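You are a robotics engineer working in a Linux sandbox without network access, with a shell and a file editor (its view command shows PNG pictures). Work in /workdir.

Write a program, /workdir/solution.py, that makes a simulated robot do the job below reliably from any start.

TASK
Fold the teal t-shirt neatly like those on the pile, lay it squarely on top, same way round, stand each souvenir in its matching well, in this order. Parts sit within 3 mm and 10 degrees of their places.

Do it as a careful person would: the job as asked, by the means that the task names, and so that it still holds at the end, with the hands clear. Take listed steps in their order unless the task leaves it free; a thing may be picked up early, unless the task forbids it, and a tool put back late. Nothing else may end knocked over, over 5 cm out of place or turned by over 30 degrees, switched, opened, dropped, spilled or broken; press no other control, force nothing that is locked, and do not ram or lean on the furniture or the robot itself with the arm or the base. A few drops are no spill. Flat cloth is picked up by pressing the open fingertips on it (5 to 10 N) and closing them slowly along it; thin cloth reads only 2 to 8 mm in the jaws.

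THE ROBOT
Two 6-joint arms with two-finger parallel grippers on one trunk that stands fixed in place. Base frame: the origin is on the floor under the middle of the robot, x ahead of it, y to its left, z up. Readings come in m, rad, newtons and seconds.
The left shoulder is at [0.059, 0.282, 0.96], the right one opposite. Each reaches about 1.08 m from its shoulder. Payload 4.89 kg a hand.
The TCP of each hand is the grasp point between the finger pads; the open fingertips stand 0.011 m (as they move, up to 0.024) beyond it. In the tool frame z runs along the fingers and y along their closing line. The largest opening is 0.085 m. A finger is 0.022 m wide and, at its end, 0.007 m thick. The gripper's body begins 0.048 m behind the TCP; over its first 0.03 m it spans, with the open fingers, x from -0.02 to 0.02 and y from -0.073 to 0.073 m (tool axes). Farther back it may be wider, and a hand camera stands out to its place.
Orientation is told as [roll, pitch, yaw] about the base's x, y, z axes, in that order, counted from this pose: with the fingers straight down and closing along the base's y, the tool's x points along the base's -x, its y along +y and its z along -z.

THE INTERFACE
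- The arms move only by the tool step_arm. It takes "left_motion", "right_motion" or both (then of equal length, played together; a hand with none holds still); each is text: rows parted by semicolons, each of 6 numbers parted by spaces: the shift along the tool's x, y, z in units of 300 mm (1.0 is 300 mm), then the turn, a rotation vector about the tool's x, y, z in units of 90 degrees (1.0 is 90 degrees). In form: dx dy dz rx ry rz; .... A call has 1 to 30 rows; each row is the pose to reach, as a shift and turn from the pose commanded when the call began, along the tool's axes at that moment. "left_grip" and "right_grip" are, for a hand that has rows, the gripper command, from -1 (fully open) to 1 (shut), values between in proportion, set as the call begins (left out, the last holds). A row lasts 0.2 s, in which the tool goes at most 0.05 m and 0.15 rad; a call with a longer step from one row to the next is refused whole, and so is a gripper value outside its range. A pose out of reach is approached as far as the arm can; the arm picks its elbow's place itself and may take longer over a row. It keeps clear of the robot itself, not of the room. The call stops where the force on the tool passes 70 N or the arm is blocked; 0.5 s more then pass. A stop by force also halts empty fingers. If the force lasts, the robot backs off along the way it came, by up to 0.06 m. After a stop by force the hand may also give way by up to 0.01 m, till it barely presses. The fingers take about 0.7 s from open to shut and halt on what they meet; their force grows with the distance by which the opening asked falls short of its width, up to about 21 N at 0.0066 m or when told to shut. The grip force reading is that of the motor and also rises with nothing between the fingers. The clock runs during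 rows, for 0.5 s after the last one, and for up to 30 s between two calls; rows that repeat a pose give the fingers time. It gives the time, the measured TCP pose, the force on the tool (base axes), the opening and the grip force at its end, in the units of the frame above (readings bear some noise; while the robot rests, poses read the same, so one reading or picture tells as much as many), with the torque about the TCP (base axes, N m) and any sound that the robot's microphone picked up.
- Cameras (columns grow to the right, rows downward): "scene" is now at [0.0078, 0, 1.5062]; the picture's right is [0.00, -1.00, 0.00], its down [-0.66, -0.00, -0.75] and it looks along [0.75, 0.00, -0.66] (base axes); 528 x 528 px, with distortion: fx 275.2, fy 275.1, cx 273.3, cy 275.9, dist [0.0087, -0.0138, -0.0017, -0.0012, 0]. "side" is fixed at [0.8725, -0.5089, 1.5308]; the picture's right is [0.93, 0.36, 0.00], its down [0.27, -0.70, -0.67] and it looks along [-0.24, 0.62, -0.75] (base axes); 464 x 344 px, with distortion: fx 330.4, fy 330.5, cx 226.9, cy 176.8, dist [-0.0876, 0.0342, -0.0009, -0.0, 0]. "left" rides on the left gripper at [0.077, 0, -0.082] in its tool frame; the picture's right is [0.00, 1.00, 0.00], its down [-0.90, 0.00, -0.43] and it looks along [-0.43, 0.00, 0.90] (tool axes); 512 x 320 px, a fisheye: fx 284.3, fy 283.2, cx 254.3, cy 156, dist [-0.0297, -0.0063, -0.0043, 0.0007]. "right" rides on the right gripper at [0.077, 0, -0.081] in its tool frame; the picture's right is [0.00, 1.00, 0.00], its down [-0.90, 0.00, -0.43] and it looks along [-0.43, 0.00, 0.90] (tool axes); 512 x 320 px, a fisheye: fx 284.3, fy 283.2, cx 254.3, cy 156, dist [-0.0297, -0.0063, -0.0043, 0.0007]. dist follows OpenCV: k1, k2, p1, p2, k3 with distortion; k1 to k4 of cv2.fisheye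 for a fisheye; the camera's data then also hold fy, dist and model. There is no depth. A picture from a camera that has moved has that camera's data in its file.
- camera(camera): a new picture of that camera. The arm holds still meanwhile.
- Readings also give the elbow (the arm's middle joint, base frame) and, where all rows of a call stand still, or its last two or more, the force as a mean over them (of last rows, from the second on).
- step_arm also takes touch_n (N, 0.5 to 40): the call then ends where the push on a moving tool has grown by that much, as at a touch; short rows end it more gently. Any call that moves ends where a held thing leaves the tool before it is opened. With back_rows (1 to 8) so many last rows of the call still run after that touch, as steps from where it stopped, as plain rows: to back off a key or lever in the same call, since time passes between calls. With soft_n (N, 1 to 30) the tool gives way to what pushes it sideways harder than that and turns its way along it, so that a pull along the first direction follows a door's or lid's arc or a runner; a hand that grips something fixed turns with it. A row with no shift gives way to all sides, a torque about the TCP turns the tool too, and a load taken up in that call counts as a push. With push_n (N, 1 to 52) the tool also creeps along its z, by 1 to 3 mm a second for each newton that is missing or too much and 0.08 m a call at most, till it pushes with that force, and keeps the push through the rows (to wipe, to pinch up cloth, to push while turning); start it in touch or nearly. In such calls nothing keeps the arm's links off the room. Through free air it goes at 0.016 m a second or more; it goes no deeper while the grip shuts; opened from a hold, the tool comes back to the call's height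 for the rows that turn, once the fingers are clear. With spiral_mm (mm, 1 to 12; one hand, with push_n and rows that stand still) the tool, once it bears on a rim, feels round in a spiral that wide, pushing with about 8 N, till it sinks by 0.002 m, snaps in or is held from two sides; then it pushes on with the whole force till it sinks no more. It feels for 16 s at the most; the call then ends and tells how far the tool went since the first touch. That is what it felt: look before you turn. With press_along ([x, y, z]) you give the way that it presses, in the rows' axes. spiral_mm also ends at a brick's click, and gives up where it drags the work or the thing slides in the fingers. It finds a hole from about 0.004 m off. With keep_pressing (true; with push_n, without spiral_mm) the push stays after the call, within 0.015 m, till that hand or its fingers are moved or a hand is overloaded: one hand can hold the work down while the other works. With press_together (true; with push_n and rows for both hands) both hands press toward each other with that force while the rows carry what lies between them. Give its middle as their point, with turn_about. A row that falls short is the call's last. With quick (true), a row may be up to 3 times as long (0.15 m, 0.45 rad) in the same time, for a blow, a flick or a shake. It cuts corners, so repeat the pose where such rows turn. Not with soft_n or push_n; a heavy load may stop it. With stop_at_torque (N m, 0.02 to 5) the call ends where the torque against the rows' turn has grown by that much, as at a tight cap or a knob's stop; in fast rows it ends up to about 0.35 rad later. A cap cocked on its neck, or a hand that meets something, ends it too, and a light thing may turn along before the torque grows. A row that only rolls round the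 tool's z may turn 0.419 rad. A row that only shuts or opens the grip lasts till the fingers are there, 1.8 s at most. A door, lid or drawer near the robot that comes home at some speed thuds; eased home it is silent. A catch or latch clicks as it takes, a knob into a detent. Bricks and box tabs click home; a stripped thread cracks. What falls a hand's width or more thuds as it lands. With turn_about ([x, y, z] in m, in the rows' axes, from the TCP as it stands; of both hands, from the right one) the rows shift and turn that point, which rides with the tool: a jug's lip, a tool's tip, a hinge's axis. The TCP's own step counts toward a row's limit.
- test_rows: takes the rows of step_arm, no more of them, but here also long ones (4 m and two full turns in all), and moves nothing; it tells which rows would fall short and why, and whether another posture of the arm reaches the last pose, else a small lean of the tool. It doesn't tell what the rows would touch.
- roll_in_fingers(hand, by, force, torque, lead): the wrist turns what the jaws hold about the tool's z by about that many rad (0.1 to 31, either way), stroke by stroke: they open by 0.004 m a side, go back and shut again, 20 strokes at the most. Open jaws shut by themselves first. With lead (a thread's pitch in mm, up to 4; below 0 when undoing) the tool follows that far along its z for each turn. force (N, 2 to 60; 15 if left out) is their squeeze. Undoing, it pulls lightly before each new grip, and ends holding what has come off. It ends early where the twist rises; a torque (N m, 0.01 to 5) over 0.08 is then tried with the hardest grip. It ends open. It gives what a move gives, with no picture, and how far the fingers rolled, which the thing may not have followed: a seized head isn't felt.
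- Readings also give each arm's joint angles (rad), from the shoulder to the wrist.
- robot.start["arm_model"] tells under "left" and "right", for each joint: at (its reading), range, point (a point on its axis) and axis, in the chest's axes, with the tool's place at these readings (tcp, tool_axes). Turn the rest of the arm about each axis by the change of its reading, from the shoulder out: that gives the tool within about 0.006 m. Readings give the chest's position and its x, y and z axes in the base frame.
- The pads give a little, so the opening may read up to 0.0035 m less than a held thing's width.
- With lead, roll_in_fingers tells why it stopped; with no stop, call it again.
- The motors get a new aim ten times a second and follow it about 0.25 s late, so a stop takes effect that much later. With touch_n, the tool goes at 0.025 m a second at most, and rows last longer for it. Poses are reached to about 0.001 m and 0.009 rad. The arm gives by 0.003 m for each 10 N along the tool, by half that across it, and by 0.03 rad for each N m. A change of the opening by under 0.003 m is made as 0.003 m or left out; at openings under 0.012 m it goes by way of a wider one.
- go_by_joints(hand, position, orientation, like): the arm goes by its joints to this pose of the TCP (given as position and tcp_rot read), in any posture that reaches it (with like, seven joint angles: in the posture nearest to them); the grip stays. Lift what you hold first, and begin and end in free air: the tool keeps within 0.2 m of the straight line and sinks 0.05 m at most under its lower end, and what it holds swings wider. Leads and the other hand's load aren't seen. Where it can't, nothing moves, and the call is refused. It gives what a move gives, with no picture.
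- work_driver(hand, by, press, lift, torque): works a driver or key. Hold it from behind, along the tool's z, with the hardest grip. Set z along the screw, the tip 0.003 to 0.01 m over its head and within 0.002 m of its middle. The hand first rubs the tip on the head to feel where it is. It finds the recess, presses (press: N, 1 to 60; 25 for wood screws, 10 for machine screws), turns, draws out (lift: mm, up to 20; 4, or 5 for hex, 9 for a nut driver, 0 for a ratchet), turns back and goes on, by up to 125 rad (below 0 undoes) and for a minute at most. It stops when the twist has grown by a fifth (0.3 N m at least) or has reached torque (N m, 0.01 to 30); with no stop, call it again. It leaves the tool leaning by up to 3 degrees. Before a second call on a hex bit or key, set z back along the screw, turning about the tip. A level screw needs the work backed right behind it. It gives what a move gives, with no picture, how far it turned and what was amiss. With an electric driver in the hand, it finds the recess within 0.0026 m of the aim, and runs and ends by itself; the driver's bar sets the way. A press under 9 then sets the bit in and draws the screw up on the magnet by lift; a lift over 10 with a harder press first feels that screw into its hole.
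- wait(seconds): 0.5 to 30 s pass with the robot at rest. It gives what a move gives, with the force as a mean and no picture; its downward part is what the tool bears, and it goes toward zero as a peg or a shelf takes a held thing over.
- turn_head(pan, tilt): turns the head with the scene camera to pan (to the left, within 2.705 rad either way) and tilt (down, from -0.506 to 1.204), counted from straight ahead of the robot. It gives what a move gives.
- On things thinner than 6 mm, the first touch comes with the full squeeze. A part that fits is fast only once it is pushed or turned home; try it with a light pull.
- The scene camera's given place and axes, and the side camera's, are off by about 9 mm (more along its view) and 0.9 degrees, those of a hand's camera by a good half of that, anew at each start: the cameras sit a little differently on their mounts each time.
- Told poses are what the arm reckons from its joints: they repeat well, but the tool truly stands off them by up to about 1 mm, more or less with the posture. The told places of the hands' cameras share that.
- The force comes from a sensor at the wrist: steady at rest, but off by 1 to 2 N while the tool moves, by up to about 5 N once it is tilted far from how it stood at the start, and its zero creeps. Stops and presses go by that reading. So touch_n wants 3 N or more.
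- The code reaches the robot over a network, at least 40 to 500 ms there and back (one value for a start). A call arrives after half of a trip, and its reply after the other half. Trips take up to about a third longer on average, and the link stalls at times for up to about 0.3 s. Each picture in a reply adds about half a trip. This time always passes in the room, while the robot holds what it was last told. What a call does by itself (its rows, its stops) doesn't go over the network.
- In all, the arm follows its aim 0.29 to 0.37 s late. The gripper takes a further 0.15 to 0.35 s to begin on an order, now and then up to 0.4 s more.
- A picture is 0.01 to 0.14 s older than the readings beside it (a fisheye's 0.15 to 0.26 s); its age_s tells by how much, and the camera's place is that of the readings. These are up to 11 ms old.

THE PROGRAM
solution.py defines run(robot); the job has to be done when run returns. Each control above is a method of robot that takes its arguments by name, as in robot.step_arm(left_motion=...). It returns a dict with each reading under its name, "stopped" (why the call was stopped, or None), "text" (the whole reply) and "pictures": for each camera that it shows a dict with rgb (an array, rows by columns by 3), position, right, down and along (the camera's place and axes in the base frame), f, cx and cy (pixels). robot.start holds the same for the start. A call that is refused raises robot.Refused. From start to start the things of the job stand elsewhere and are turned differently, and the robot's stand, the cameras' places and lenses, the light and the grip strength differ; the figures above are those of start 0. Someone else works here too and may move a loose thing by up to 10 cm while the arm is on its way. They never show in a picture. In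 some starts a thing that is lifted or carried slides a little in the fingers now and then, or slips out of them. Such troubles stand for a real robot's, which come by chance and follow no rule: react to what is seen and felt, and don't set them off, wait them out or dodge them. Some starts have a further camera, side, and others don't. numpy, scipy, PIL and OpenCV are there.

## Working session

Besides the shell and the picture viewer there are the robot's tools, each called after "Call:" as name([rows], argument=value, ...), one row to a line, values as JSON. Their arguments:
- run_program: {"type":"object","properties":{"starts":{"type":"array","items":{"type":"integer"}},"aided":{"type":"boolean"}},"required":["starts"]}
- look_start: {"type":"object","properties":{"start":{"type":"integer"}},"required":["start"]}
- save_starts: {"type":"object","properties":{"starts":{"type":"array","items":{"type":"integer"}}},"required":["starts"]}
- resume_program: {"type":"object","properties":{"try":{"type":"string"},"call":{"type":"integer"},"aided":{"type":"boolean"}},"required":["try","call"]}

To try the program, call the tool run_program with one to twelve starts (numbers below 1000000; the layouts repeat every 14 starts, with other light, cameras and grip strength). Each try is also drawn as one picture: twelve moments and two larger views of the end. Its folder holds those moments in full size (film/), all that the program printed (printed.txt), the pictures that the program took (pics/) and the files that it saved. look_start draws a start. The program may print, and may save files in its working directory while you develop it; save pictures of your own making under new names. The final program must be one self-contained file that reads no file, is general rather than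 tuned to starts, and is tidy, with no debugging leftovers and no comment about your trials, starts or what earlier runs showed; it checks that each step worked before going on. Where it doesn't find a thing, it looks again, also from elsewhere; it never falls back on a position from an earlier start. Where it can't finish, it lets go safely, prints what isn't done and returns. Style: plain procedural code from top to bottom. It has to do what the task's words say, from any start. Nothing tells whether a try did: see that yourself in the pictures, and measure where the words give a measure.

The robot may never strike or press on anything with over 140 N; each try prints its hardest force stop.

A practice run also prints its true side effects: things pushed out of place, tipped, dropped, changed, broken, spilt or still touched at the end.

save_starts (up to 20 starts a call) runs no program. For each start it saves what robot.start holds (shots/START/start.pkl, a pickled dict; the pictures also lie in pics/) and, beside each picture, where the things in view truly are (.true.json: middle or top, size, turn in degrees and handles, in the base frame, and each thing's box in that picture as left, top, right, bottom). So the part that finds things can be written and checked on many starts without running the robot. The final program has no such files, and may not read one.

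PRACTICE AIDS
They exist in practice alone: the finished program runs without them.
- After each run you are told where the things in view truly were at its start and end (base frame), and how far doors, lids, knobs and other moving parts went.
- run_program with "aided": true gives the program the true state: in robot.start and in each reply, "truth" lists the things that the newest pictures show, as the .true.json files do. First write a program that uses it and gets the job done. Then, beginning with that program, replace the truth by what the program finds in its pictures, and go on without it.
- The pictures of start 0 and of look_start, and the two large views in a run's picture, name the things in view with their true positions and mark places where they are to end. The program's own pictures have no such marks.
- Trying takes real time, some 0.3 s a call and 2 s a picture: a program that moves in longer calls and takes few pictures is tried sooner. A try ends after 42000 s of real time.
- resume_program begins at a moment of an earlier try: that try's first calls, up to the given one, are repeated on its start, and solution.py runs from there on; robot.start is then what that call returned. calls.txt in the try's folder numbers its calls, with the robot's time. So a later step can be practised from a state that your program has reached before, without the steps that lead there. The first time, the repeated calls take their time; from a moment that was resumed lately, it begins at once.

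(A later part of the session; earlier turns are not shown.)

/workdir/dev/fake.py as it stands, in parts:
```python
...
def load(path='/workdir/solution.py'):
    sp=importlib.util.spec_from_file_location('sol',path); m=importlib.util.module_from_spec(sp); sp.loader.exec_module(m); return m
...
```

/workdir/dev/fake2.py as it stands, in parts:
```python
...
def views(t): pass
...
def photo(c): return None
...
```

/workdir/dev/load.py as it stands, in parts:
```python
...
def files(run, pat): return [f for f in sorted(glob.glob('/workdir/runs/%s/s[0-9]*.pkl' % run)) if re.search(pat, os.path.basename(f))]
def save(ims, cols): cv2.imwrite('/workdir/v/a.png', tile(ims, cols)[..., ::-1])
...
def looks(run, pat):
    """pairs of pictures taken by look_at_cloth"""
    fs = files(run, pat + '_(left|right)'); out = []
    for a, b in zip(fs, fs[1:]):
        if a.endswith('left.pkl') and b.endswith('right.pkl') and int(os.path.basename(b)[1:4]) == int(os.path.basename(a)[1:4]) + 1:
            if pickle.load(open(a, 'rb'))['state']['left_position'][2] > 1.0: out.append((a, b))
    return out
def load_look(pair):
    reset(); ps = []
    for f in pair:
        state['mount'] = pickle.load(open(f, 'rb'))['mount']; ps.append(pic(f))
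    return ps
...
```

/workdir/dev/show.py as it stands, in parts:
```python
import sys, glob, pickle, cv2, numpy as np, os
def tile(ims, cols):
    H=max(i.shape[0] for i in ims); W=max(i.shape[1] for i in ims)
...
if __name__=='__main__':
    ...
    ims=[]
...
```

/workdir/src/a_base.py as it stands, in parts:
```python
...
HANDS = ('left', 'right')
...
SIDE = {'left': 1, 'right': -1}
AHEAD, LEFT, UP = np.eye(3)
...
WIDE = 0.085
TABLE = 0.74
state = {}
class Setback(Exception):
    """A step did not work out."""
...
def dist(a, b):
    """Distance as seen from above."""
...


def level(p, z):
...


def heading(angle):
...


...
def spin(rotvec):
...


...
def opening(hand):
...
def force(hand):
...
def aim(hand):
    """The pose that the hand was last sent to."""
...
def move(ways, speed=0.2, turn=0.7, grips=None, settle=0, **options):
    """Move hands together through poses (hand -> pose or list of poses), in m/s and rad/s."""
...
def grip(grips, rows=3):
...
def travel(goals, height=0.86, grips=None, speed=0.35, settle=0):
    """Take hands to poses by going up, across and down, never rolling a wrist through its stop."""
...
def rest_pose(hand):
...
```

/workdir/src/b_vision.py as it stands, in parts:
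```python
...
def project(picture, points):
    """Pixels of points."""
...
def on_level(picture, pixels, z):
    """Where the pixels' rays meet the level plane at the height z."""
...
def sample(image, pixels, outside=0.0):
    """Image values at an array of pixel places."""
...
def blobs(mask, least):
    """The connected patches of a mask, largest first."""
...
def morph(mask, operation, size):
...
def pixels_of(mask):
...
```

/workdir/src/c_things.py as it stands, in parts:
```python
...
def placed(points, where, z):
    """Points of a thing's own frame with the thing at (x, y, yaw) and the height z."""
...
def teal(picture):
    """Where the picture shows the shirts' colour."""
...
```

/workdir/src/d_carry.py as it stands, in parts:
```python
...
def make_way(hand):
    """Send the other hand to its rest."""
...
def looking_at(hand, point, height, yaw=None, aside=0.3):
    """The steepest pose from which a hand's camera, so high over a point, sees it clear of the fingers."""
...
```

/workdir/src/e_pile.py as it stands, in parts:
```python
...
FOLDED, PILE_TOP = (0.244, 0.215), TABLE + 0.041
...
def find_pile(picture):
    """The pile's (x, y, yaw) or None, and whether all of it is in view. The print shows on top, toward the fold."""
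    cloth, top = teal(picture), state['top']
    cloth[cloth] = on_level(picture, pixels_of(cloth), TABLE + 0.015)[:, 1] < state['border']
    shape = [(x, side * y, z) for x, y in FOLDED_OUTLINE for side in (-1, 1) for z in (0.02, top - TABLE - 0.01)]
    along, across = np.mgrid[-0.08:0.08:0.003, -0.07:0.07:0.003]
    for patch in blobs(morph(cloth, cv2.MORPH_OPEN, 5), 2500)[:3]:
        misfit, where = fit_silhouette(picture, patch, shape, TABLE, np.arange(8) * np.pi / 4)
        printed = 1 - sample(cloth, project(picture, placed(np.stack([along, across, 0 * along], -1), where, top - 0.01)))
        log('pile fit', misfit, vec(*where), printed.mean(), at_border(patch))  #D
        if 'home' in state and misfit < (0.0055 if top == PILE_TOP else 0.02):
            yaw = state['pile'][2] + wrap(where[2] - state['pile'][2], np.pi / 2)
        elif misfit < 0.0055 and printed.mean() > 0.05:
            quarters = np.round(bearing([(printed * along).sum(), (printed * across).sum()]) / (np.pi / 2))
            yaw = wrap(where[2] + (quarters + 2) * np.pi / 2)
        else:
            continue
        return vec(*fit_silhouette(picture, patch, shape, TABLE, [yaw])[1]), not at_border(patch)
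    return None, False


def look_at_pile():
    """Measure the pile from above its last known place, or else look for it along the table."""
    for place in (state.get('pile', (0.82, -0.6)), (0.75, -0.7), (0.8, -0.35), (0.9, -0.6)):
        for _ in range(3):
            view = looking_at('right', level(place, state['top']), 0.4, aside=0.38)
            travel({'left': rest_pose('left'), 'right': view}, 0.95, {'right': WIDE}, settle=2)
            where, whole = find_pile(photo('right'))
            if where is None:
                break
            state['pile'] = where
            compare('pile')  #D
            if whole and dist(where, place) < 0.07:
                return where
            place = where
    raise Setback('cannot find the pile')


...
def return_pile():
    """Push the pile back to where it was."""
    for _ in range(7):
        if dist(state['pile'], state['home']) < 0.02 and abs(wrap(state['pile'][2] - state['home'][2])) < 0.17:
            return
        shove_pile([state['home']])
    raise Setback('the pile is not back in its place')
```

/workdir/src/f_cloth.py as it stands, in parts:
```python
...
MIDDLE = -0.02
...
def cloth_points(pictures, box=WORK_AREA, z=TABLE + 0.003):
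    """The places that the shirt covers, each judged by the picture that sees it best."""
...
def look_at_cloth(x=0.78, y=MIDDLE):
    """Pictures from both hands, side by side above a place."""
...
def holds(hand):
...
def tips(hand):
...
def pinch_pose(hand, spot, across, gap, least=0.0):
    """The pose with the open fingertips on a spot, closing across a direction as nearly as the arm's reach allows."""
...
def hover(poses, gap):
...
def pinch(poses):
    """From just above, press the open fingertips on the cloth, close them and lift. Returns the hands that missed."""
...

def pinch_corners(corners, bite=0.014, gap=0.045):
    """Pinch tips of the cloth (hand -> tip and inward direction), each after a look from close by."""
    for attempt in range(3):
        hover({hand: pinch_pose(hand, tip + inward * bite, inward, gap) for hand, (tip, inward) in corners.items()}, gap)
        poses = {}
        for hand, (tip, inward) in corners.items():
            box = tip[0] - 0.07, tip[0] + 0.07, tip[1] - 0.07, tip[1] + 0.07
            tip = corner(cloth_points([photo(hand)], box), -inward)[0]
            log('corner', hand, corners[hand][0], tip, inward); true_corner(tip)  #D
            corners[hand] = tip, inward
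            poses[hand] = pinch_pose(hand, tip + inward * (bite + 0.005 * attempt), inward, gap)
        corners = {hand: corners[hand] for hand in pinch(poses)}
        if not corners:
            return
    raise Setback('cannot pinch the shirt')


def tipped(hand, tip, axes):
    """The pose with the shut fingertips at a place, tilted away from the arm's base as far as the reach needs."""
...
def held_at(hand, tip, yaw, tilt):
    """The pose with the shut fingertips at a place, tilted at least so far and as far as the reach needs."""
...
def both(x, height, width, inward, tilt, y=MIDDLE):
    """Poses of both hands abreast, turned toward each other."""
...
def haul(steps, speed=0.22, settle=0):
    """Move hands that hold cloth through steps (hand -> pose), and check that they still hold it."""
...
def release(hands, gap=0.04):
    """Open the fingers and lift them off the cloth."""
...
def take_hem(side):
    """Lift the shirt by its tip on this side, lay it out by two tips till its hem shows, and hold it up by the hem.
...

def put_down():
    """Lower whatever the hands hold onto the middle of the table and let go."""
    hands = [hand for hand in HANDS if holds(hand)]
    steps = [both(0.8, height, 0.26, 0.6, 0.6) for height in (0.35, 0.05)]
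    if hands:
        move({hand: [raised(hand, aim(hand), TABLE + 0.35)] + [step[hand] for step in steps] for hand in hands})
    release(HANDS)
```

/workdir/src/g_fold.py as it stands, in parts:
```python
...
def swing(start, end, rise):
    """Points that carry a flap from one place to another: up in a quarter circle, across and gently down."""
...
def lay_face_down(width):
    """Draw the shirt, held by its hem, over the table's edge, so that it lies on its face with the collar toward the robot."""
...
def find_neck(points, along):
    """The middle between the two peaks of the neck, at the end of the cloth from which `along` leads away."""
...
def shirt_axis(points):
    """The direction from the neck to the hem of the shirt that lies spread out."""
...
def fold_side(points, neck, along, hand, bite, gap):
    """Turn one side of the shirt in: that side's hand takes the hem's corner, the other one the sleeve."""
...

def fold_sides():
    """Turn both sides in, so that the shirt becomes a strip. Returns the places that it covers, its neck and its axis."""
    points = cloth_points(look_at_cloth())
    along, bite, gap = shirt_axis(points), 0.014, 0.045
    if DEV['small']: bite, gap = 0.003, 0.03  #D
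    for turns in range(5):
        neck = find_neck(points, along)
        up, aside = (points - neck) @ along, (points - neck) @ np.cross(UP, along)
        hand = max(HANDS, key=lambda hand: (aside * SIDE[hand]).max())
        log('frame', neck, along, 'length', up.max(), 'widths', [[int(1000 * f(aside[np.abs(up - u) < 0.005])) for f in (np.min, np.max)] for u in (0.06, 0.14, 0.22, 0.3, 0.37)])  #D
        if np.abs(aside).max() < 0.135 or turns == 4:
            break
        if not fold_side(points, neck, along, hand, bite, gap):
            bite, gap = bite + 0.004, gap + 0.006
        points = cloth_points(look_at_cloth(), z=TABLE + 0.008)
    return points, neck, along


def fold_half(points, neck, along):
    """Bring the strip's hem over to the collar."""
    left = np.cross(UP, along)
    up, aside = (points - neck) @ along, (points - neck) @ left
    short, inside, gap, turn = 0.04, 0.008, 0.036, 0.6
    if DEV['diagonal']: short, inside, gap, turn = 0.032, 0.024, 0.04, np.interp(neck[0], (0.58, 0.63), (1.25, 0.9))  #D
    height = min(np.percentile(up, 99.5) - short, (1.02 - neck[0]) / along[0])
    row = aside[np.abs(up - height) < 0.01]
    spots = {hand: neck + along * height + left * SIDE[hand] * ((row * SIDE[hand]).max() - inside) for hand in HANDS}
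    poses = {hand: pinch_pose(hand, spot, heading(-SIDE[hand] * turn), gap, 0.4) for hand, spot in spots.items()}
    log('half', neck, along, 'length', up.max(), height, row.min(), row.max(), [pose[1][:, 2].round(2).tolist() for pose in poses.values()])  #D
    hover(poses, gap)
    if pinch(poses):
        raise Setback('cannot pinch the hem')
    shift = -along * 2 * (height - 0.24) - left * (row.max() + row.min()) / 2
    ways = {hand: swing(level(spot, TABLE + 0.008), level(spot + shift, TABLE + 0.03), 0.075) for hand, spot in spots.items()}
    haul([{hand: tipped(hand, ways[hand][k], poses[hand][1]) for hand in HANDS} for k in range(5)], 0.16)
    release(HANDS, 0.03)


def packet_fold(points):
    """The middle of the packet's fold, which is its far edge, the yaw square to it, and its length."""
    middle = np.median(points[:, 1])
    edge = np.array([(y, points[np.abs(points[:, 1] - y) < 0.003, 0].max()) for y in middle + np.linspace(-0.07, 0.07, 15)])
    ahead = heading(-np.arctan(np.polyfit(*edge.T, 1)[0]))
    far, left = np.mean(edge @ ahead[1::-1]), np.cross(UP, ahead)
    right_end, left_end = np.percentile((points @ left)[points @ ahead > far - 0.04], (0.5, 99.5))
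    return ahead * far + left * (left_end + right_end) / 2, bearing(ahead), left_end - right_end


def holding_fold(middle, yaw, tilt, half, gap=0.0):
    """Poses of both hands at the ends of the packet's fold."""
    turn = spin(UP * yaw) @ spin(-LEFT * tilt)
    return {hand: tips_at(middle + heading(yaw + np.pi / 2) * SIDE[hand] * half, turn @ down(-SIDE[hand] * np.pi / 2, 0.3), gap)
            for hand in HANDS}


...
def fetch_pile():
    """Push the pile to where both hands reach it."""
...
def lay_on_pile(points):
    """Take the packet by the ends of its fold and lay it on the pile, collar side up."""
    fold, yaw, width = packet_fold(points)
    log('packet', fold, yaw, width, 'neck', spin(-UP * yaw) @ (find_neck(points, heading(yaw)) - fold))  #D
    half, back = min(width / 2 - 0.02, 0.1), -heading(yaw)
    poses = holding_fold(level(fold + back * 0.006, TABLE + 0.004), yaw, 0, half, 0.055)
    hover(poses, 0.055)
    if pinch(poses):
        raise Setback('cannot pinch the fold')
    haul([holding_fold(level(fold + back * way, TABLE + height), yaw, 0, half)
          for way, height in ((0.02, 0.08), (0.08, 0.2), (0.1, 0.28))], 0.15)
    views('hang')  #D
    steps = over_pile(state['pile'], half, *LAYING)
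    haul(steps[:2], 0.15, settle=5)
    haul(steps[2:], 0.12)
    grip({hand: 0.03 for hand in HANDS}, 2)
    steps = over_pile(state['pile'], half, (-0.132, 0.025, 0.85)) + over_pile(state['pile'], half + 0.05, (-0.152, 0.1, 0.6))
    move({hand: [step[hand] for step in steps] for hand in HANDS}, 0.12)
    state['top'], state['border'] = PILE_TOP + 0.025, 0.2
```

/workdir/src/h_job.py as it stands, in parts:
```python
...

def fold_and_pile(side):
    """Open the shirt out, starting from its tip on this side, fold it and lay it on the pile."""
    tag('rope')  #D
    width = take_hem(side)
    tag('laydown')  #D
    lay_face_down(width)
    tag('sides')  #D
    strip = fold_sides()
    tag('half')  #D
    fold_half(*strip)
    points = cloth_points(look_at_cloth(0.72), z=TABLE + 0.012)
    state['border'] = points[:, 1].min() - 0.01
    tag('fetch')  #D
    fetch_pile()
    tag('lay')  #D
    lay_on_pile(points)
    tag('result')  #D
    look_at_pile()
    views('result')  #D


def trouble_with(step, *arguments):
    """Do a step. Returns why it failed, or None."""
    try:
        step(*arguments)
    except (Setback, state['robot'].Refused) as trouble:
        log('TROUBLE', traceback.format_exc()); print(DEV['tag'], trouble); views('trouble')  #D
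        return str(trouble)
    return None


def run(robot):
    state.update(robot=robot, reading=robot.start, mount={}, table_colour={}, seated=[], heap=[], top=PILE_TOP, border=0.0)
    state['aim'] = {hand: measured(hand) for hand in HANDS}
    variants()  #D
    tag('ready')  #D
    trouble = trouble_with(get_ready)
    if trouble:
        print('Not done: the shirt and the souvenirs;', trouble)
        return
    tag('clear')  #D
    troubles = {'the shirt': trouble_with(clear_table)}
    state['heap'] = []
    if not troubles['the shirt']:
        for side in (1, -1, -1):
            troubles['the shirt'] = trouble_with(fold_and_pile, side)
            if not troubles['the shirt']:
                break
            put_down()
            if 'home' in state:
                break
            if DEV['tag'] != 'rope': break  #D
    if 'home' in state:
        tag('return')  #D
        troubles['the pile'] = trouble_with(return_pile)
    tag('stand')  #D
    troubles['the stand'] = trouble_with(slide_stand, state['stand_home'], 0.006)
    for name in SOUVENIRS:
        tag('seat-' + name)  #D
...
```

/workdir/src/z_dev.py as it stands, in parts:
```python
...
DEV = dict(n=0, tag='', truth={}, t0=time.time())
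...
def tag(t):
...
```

View /workdir/v/a.png

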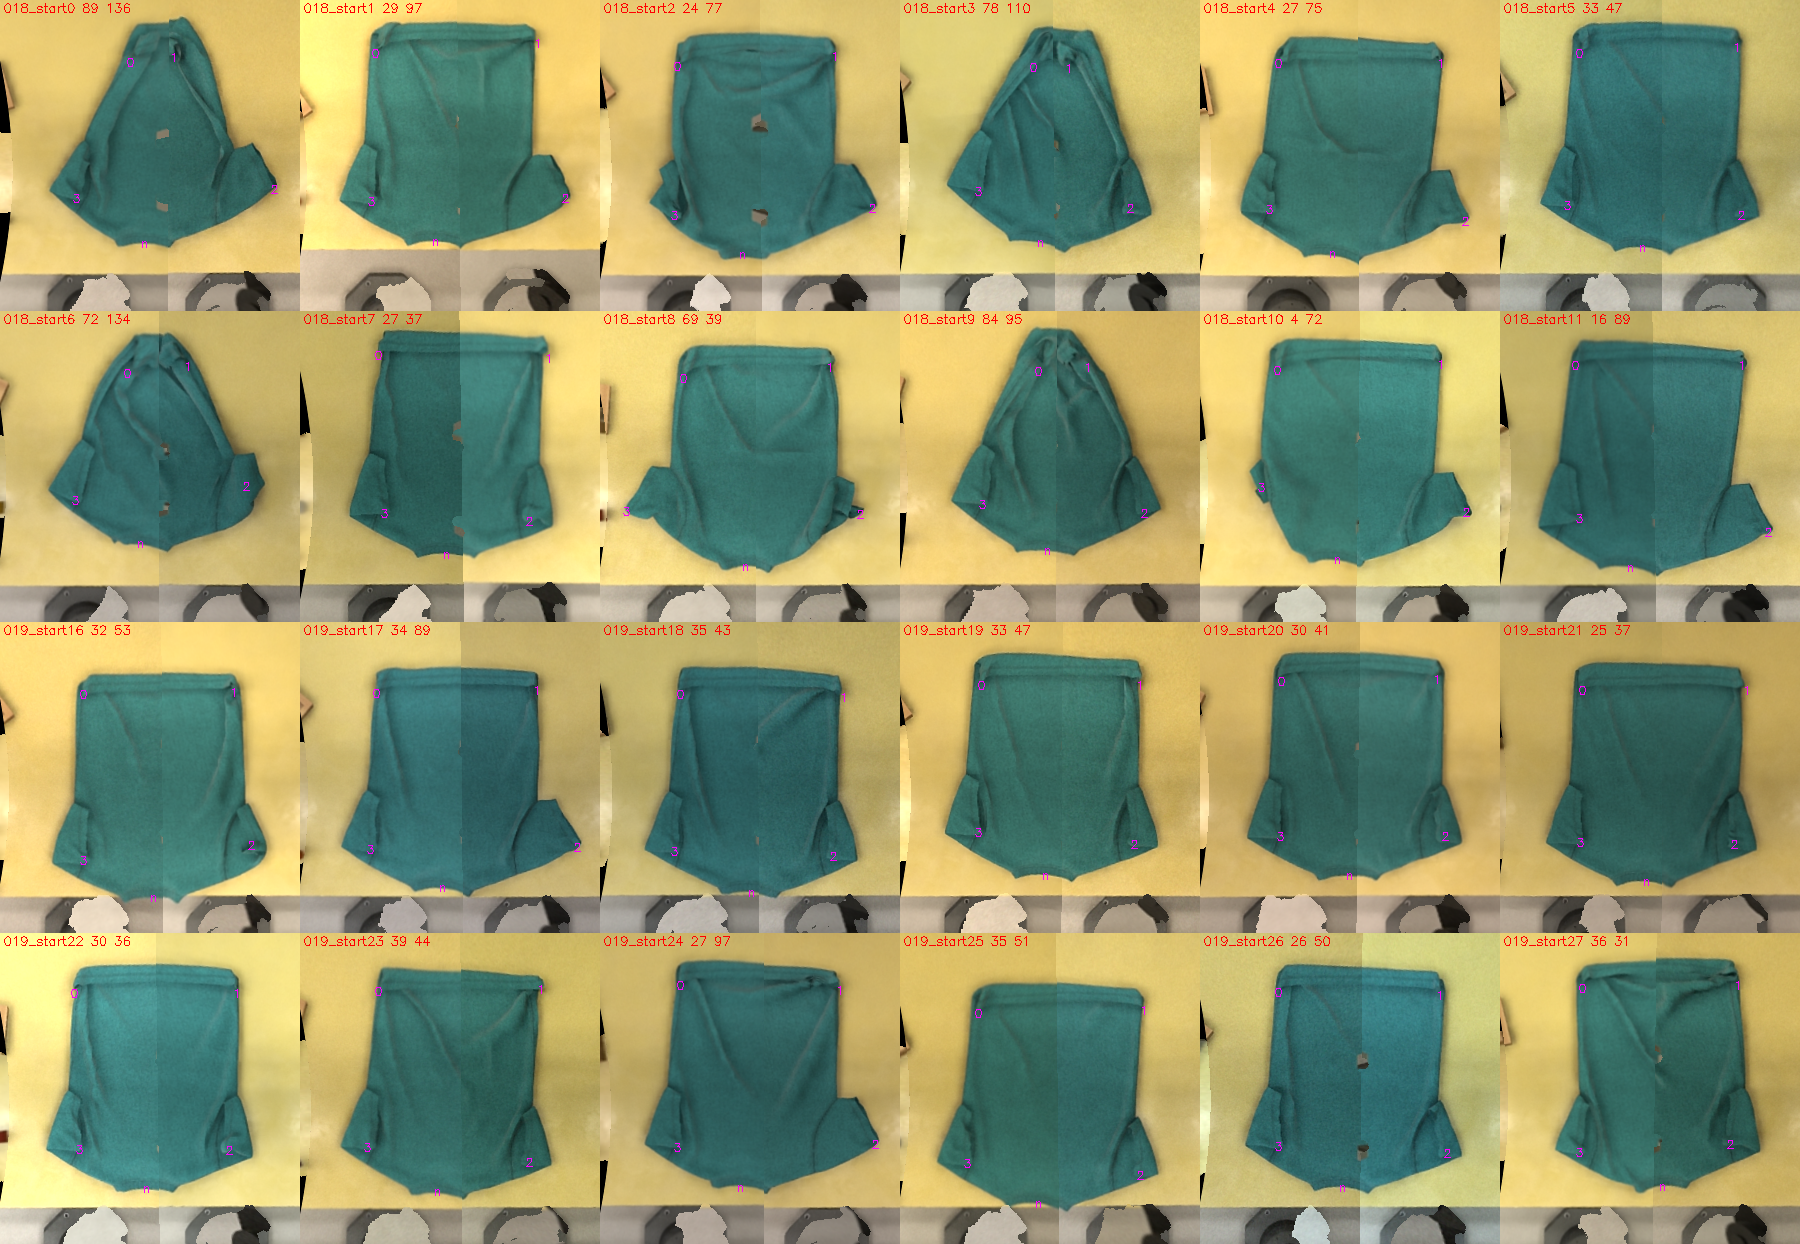

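```bash
cd /workdir && python3 - <<'EOF'
p='src/g_fold.py'; s=open(p).read()
# sides
old=s[s.index("def fold_sides():"):s.index("def fold_half(")]
new='''def lies_spread(points):
    """Whether the shirt lies at its full size, with neither shoulder tucked under."""
    along = shirt_axis(points)
    up, aside = (points - find_neck(points, along)).dot(np.c_[along, np.cross(UP, along)]).T
    shoulders = aside[up < 0.1]
    log('spread?', up.max(), len(points) * 4e-6, shoulders.min(), shoulders.max())  #D
    return up.max() > 0.42 and len(points) * 0.002 ** 2 > 0.135 and min(-shoulders.min(), shoulders.max()) > 0.16


def fold_sides(points):
    """Turn both sides in, so that the shirt becomes a strip. Returns the places that it covers, its neck and its axis."""
    along, bite, gap = shirt_axis(points), 0.003, 0.03
    for turns in range(5):
        neck = find_neck(points, along)
        up, aside = (points - neck) @ along, (points - neck) @ np.cross(UP, along)  #D
        log('frame', neck, along, 'length', up.max(), 'widths', [[int(1000 * f(aside[np.abs(up - u) < 0.005], initial=0)) for f in (np.min, np.max)] for u in (0.06, 0.14, 0.22, 0.3, 0.37)])  #D
        aside = (points - neck) @ np.cross(UP, along)
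        if np.abs(aside).max() < 0.135 or turns == 4:
            break
        if not fold_side(points, neck, along, max(HANDS, key=lambda hand: (aside * SIDE[hand]).max()), bite, gap):
            bite, gap = bite + 0.004, gap + 0.006
        points = cloth_points(look_at_cloth(), z=TABLE + 0.008)
    return points, neck, along


'''
s=s.replace(old,new)
old=s[s.index("def fold_half("):s.index("def packet_fold(")]
new='''def fold_half(points, neck, along):
    """Bring the strip's hem over to the collar."""
    left = np.cross(UP, along)
    up, aside = (points - neck) @ along, (points - neck) @ left
    height = min(np.percentile(up, 99.5) - 0.04, (1.02 - neck[0]) / along[0])
    row = aside[np.abs(up - height) < 0.01]
    spots = {hand: neck + along * height + left * SIDE[hand] * ((row * SIDE[hand]).max() - 0.008) for hand in HANDS}
    poses = {hand: pinch_pose(hand, spot, heading(-SIDE[hand] * 0.6), 0.036, 0.4) for hand, spot in spots.items()}
    log('half', neck, along, 'length', up.max(), height, row.min(), row.max(), [pose[1][:, 2].round(2).tolist() for pose in poses.values()])  #D
    pinch_at(poses, 0.036)
    shift = -along * 2 * (height - FOLDED[0]) - left * (row.max() + row.min()) / 2
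    ways = {hand: swing(level(spot, TABLE + 0.008), level(spot + shift, TABLE + 0.03), 0.075) for hand, spot in spots.items()}
    haul([{hand: tipped(hand, ways[hand][k], poses[hand][1]) for hand in HANDS} for k in range(5)], 0.16)
    release(HANDS, 0.03)


'''
s=s.replace(old,new)
s=s.replace("the yaw square to it, and its length.","the yaw square to it, and the packet's width there.")
s=s.replace('''def holding_fold(''','''def is_neat(points):
    """Whether the packet is square and of the size of those on the pile."""
    _, yaw, at_fold = packet_fold(points)
    length, width, _ = np.ptp(points @ spin(UP * yaw), axis=0)
    filled = len(points) * 0.002 ** 2 / (length * width)
    log('neat?', at_fold, length, width, filled)  #D
    return at_fold > 0.175 and 0.195 < width < 0.242 and 0.19 < length < 0.25 and filled > 0.83


def holding_fold(''')
s=s.replace('''    hover(poses, 0.055)
    if pinch(poses):
        raise Setback('cannot pinch the fold')
''','''    pinch_at(poses, 0.055)
    state['top'] = PILE_TOP + 0.025
''')
s=s.replace('''    state['top'], state['border'] = PILE_TOP + 0.025, 0.2
''','''

def lies_squarely(picture, pile):
    """Whether nothing hangs out over the pile at (x, y, yaw), and the print shows in its place on top."""
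    places = np.moveaxis(np.mgrid[-0.2:0.2:0.002, -0.2:0.2:0.002, 0:1], 0, -1)[:, :, 0]
    cloth = morph(sample(teal(picture), project(picture, placed(places, pile, PILE_TOP + 0.015))) > 0.5, cv2.MORPH_OPEN, 3)
    for patch in blobs(cloth, 5000)[:1]:
        covered = binary_fill_holes(patch)
        beyond = np.abs(places[covered][:, :2]).max(axis=0) - np.array(FOLDED) / 2
        for emblem in blobs(covered & ~patch, 400)[:1]:
            along, across, _ = places[emblem].mean(axis=0)
            log('square?', beyond, along, across, emblem.sum())  #D
            return beyond.max() < 0.018 and -0.08 < along < -0.005 and abs(across) < 0.02
    return False


def take_off_pile():
    """Pinch the shirt that lies on the pile."""
    make_way('right')
    p, axes = pinch_pose('right', state['pile'], heading(state['pile'][2]), 0.04)
    hover({'right': (p + UP * 0.06, axes)}, 0.04)
    move({'right': (p + UP * 0.035, axes)}, 0.025, touch_n=5)
    log('on pile', tips('right'), force('right'))  #D
    grip({'right': 0.0}, 5)
    log('on pile', opening('right'), force('right'))  #D
    move({'right': (aim('right')[0] + UP * 0.04, axes)}, 0.1)
''')
open(p,'w').write(s)

p='src/f_cloth.py'; s=open(p).read()
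s=s.replace('''def pinch_corners(''','''def pinch_at(poses, gap):
    """Pinch the cloth at these poses; a hand that misses tries again."""
    for _ in range(3):
        hover(poses, gap)
        poses = {hand: poses[hand] for hand in pinch(poses)}
        if not poses:
            return
    raise Setback('cannot pinch the shirt')


def pinch_corners(''')
old=s[s.index("def put_down():"):]
new='''def put_down():
    """Lower whatever the hands hold onto the middle of the table, clear of the pile, and let go."""
    hands = [hand for hand in HANDS if holds(hand)]
    width = min(dist(tips('left'), tips('right')), 0.26) * (len(hands) == 2)
    steps = [both(0.8, height, width, 0.6, 0.6, MIDDLE + 0.09 * ('home' in state)) for height in (0.42, 0.05)]
    if len(hands) == 1:
        make_way(*hands)
    if hands:
        move({hand: [held_at(hand, level(tips(hand), TABLE + 0.42), -SIDE[hand] * 0.6, 0.6)] + [step[hand] for step in steps]
              for hand in hands})
    release(HANDS)
'''
s=s.replace(old,new); open(p,'w').write(s)

p='src/e_pile.py'; s=open(p).read()
s=s.replace('''    cloth[cloth] = on_level(picture, pixels_of(cloth), TABLE + 0.015)[:, 1] < state['border']
''','''    if top == PILE_TOP:
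        cloth[cloth] = on_level(picture, pixels_of(cloth), TABLE + 0.015)[:, 1] < state['border']
''')
s=s.replace('''def look_at_pile():''','''def view_of_pile(place):
    """A picture from the right hand, high above a place."""
    view = looking_at('right', level(place, state['top']), 0.4, aside=0.38)
    travel({'left': rest_pose('left'), 'right': view}, 0.95, {'right': WIDE}, settle=2)
    return photo('right')


def look_at_pile():''')
s=s.replace('''            view = looking_at('right', level(place, state['top']), 0.4, aside=0.38)
            travel({'left': rest_pose('left'), 'right': view}, 0.95, {'right': WIDE}, settle=2)
            where, whole = find_pile(photo('right'))
''','''            where, whole = find_pile(view_of_pile(place))
''')
s=s.replace('''    """Push the pile back to where it was."""
''','''    """Push the pile back to where it was."""
    look_at_pile()
''')
open(p,'w').write(s)

p='src/h_job.py'; s=open(p).read()
old=s[s.index("def fold_and_pile(side):"):s.index("def trouble_with(")]
new='''def fold_and_pile(side, last_try):
    """Open the shirt out, starting from its tip on this side, fold it and lay it on the pile."""
    tag('rope')  #D
    width = take_hem(side)
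    tag('laydown')  #D
    lay_face_down(width)
    tag('sides')  #D
    points = cloth_points(look_at_cloth())
    if not lies_spread(points) and not last_try:
        raise Setback('the shirt does not lie flat')
    strip = fold_sides(points)
    tag('half')  #D
    fold_half(*strip)
    points = cloth_points(look_at_cloth(0.72), z=TABLE + 0.012)
    neat = is_neat(points)
    if neat or last_try:
        state['border'] = points[:, 1].min() - 0.01
        tag('fetch')  #D
        fetch_pile()
        tag('lay')  #D
        lay_on_pile(points)
        tag('result')  #D
        views('result')  #D
        if not lies_squarely(view_of_pile(state['pile']), state['pile']):
            raise Setback('the shirt does not lie squarely on the pile')
    if not neat:
        raise Setback('the shirt is not folded neatly')


def start_over():
    """Bring the shirt back to the middle of the table and the pile to its place."""
    tag('over')  #D
    if state['top'] > PILE_TOP and not any(holds(hand) for hand in HANDS):
        take_off_pile()
    put_down()
    state['top'] = PILE_TOP
    views('over')  #D
    if 'home' in state:
        return_pile()


'''
s=s.replace(old,new)
old=s[s.index("        for side in (1, -1, -1):"):s.index("    if 'home' in state:\n        tag('return')")]
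new='''        for attempt, side in enumerate((1, -1, -1, 1)):
            troubles['the shirt'] = trouble_with(fold_and_pile, side, attempt == 3)
            if not troubles['the shirt'] or attempt == 3 or trouble_with(start_over):
                break
        if any(holds(hand) for hand in HANDS):
            trouble_with(put_down)
'''
s=s.replace(old,new).replace(", top=PILE_TOP, border=0.0)",", top=PILE_TOP)")
open(p,'w').write(s)
EOF
cat > /tmp/w.py <<'EOF'
exec(open('/workdir/dev/load.py').read())
for d in sorted(glob.glob('/workdir/runs/01[89]_*'),key=lambda d:(d.split('_start')[0],int(d.split('start')[-1]))):
    run=os.path.basename(d); L=looks(run,'sides'); H=looks(run,'half'); got=[]
    log=lambda *a: got.append(' '.join(str(np.round(x,3)) if not isinstance(x,str) else x for x in a))
    a=lies_spread(cloth_points(load_look(L[0]))); b=is_neat(cloth_points(load_look(H[-1]),z=TABLE+0.012))
    before=[l for l in open(d+'/log.txt').read().split('== lay\n')[0].split('\n') if 'see pile' in l][-1]
    w=np.array(eval(re.search(r'pile (\[.*?\])',before).group(1))); fs=files(run,'result_right')
    c=lies_squarely(load_look(fs[:1])[0],w) if fs else None
    print(run,int(a),int(b),c,'|',' | '.join(got))
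EOF
python3 /tmp/w.py
```

```text
018_start0 0 0 False | spread? 0.456 0.119 -0.197 0.197 | neat? 0.188 0.208 0.212 0.778
018_start1 1 0 False | spread? 0.449 0.149 -0.244 0.198 | neat? 0.162 0.218 0.192 0.816
018_start2 1 1 True | spread? 0.451 0.145 -0.225 0.192 | neat? 0.177 0.217 0.203 0.879 | square? [0.006 0.017] -0.054 -0.015 1188
018_start3 0 1 False | spread? 0.437 0.115 -0.216 0.191 | neat? 0.214 0.224 0.219 0.854 | square? [0.018 0.023] -0.032 0.003 1126
018_start4 1 0 True | spread? 0.45 0.149 -0.234 0.193 | neat? 0.17 0.236 0.203 0.814 | square? [0.01  0.008] -0.024 -0.016 1322
018_start5 1 0 True | spread? 0.459 0.154 -0.226 0.211 | neat? 0.17 0.21 0.203 0.823 | square? [ 0.    -0.002] -0.058 0.009 1030
018_start6 0 0 None | spread? 0.426 0.114 -0.217 0.188 | neat? 0.189 0.221 0.214 0.825
018_start7 1 1 False | spread? 0.45 0.147 -0.208 0.197 | neat? 0.206 0.214 0.214 0.882
018_start8 1 0 False | spread? 0.45 0.146 -0.178 0.243 | neat? 0.169 0.223 0.233 0.719 | square? [0.012 0.025] -0.031 0.01 1224
018_start9 0 1 True | spread? 0.445 0.116 -0.214 0.193 | neat? 0.194 0.215 0.205 0.872 | square? [0.006 0.012] -0.04 0.014 1253
018_start10 0 1 False | spread? 0.452 0.148 -0.216 0.139 | neat? 0.196 0.214 0.21 0.845 | square? [0.01  0.023] -0.039 -0.036 1126
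018_start11 1 1 True | spread? 0.464 0.16 -0.243 0.191 | neat? 0.19 0.207 0.209 0.846 | square? [-0.004  0.01 ] -0.057 -0.018 1146
019_start16 1 1 False | spread? 0.456 0.15 -0.22 0.198 | neat? 0.194 0.212 0.219 0.873
019_start17 1 0 True | spread? 0.453 0.154 -0.238 0.208 | neat? 0.164 0.24 0.185 0.911 | square? [ 0.014 -0.011] -0.015 0.006 1254
019_start18 1 1 True | spread? 0.456 0.15 -0.212 0.211 | neat? 0.197 0.236 0.216 0.908 | square? [0.008 0.016] -0.023 0.007 1056
019_start19 1 1 True | spread? 0.443 0.148 -0.222 0.201 | neat? 0.209 0.218 0.225 0.897 | square? [0.01  0.005] -0.044 -0.01 1297
019_start20 1 1 True | spread? 0.45 0.15 -0.22 0.203 | neat? 0.2 0.212 0.228 0.886 | square? [ 0.004 -0.003] -0.047 -0.004 1303
019_start21 1 0 True | spread? 0.445 0.146 -0.218 0.198 | neat? 0.156 0.22 0.184 0.878 | square? [ 0.002 -0.007] -0.034 -0.002 1369
019_start22 1 1 True | spread? 0.456 0.148 -0.208 0.201 | neat? 0.208 0.21 0.227 0.902 | square? [0.008 0.012] -0.046 0.009 894
019_start23 1 1 True | spread? 0.454 0.148 -0.216 0.204 | neat? 0.185 0.226 0.212 0.897 | square? [ 0.002 -0.002] -0.036 0.011 1152
019_start24 1 1 True | spread? 0.455 0.153 -0.242 0.196 | neat? 0.187 0.214 0.208 0.89 | square? [ 0.002 -0.001] -0.049 0.006 1163
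019_start25 1 1 True | spread? 0.449 0.152 -0.224 0.213 | neat? 0.199 0.211 0.222 0.884 | square? [0.002 0.006] -0.051 0.01 1198
019_start26 1 0 False | spread? 0.453 0.151 -0.23 0.199 | neat? 0.158 0.238 0.194 0.815 | square? [0.034 0.002] -0.018 0.005 819
019_start27 1 1 True | spread? 0.457 0.147 -0.194 0.21 | neat? 0.208 0.219 0.233 0.881 | square? [0.01 0.01] -0.035 0.002 1222
```

```bash
cd /workdir && python3 - <<'EOF'
p='src/g_fold.py'; s=open(p).read()
old=s[s.index("def lies_squarely("):s.index("def take_off_pile(")]
new='''def lies_squarely(picture, pile):
    """Whether nothing hangs out over the pile at (x, y, yaw), and the print shows in its place on top."""
    along, across = np.mgrid[-0.2:0.2:0.002, -0.2:0.2:0.002]
    pixels = project(picture, placed(np.stack([along, across, 0 * along], -1), pile, PILE_TOP + 0.015))
    cloth = morph(sample(teal(picture), pixels) > 0.5, cv2.MORPH_OPEN, 3)
    bright = sample(picture['rgb'][..., 0], pixels) * (np.abs(along) < 0.1) * (np.abs(across) < 0.07)
    emblem = morph(bright > 0.6 * np.percentile(bright, 99.5), cv2.MORPH_OPEN, 5) & ~cloth
    DEV['dbg'] = cloth, emblem  #D
    if cloth.sum() < 5000 or not 300 < emblem.sum() < 1500:
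        log('square?', cloth.sum(), emblem.sum())  #D
        return False
    covered = blobs(cloth, 1)[0]
    beyond = max(np.abs(along[covered]).max() - FOLDED[0] / 2, np.abs(across[covered]).max() - FOLDED[1] / 2)
    x, y = ((places[emblem].min() + places[emblem].max()) / 2 for places in (along, across))
    log('square?', beyond, x, y, emblem.sum())  #D
    return beyond < 0.018 and -0.075 < x < -0.005 and abs(y) < 0.02


'''
s=s.replace(old,new); open(p,'w').write(s)
EOF
cat > /tmp/w.py <<'EOF'
exec(open('/workdir/dev/load.py').read()); DEV={}; ims=[]
for d in sorted(glob.glob('/workdir/runs/01[89]_*'),key=lambda d:(d.split('_start')[0],int(d.split('start')[-1]))):
    run=os.path.basename(d); got=[]
    log=lambda *a: got.append(' '.join(str(np.round(x,3)) if not isinstance(x,str) else x for x in a))
    before=[l for l in open(d+'/log.txt').read().split('== lay\n')[0].split('\n') if 'see pile' in l][-1]
    w=np.array(eval(re.search(r'pile (\[.*?\])',before).group(1))); fs=files(run,'result_right')
    if not fs: continue
    p=load_look(fs[:1])[0]; c=lies_squarely(p,w)
    along, across = np.mgrid[-0.2:0.2:0.002, -0.2:0.2:0.002]
    uv = project(p, placed(np.stack([along, across, 0 * along], -1), w, PILE_TOP + 0.015)).astype(np.float32)
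    im=cv2.remap(p['rgb'],uv[...,0],uv[...,1],cv2.INTER_LINEAR)
    for m,col in zip(DEV['dbg'],((255,0,0),(255,0,255))): im[m&~morph(m,cv2.MORPH_ERODE,3)]=col
    im=cv2.resize(np.ascontiguousarray(im[::-1,::-1]),(280,280)); cv2.putText(im,run+' %s'%c,(3,12),0,0.42,(0,0,255),1); ims.append(im)
    print(run,c,'|',' | '.join(got))
save(ims,6)
EOF
python3 /tmp/w.py
```

```text
018_start0 True | square? 0.013 -0.065 -0.006 687
018_start1 True | square? 0.01 -0.043 -0.007 717
018_start2 True | square? 0.017 -0.055 -0.016 733
018_start3 False | square? 0.023 -0.046 -0.006 860
018_start4 True | square? 0.01 -0.038 -0.009 895
018_start5 True | square? 0.0 -0.059 0.005 746
018_start7 False | square? 0.023 -0.042 -0.011 808
018_start8 False | square? 0.025 -0.045 0.014 885
018_start9 True | square? 0.012 -0.049 0.001 752
018_start10 False | square? 0.023 -0.05 -0.026 824
018_start11 False | square? 0.01 -0.056 -0.02 742
019_start16 True | square? 0.002 -0.048 0.009 770
019_start17 True | square? 0.014 -0.028 0.012 921
019_start18 True | square? 0.016 -0.039 0.002 817
019_start19 True | square? 0.01 -0.043 -0.01 738
019_start20 True | square? 0.004 -0.047 -0.005 769
019_start21 True | square? 0.002 -0.046 0.006 962
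019_start22 True | square? 0.012 -0.05 0.002 732
019_start23 True | square? 0.002 -0.047 0.017 779
019_start24 True | square? 0.002 -0.048 0.005 715
019_start25 True | square? 0.006 -0.05 0.008 747
019_start26 False | square? 0.034 -0.035 0.01 814
019_start27 True | square? 0.01 -0.047 0.012 840
```

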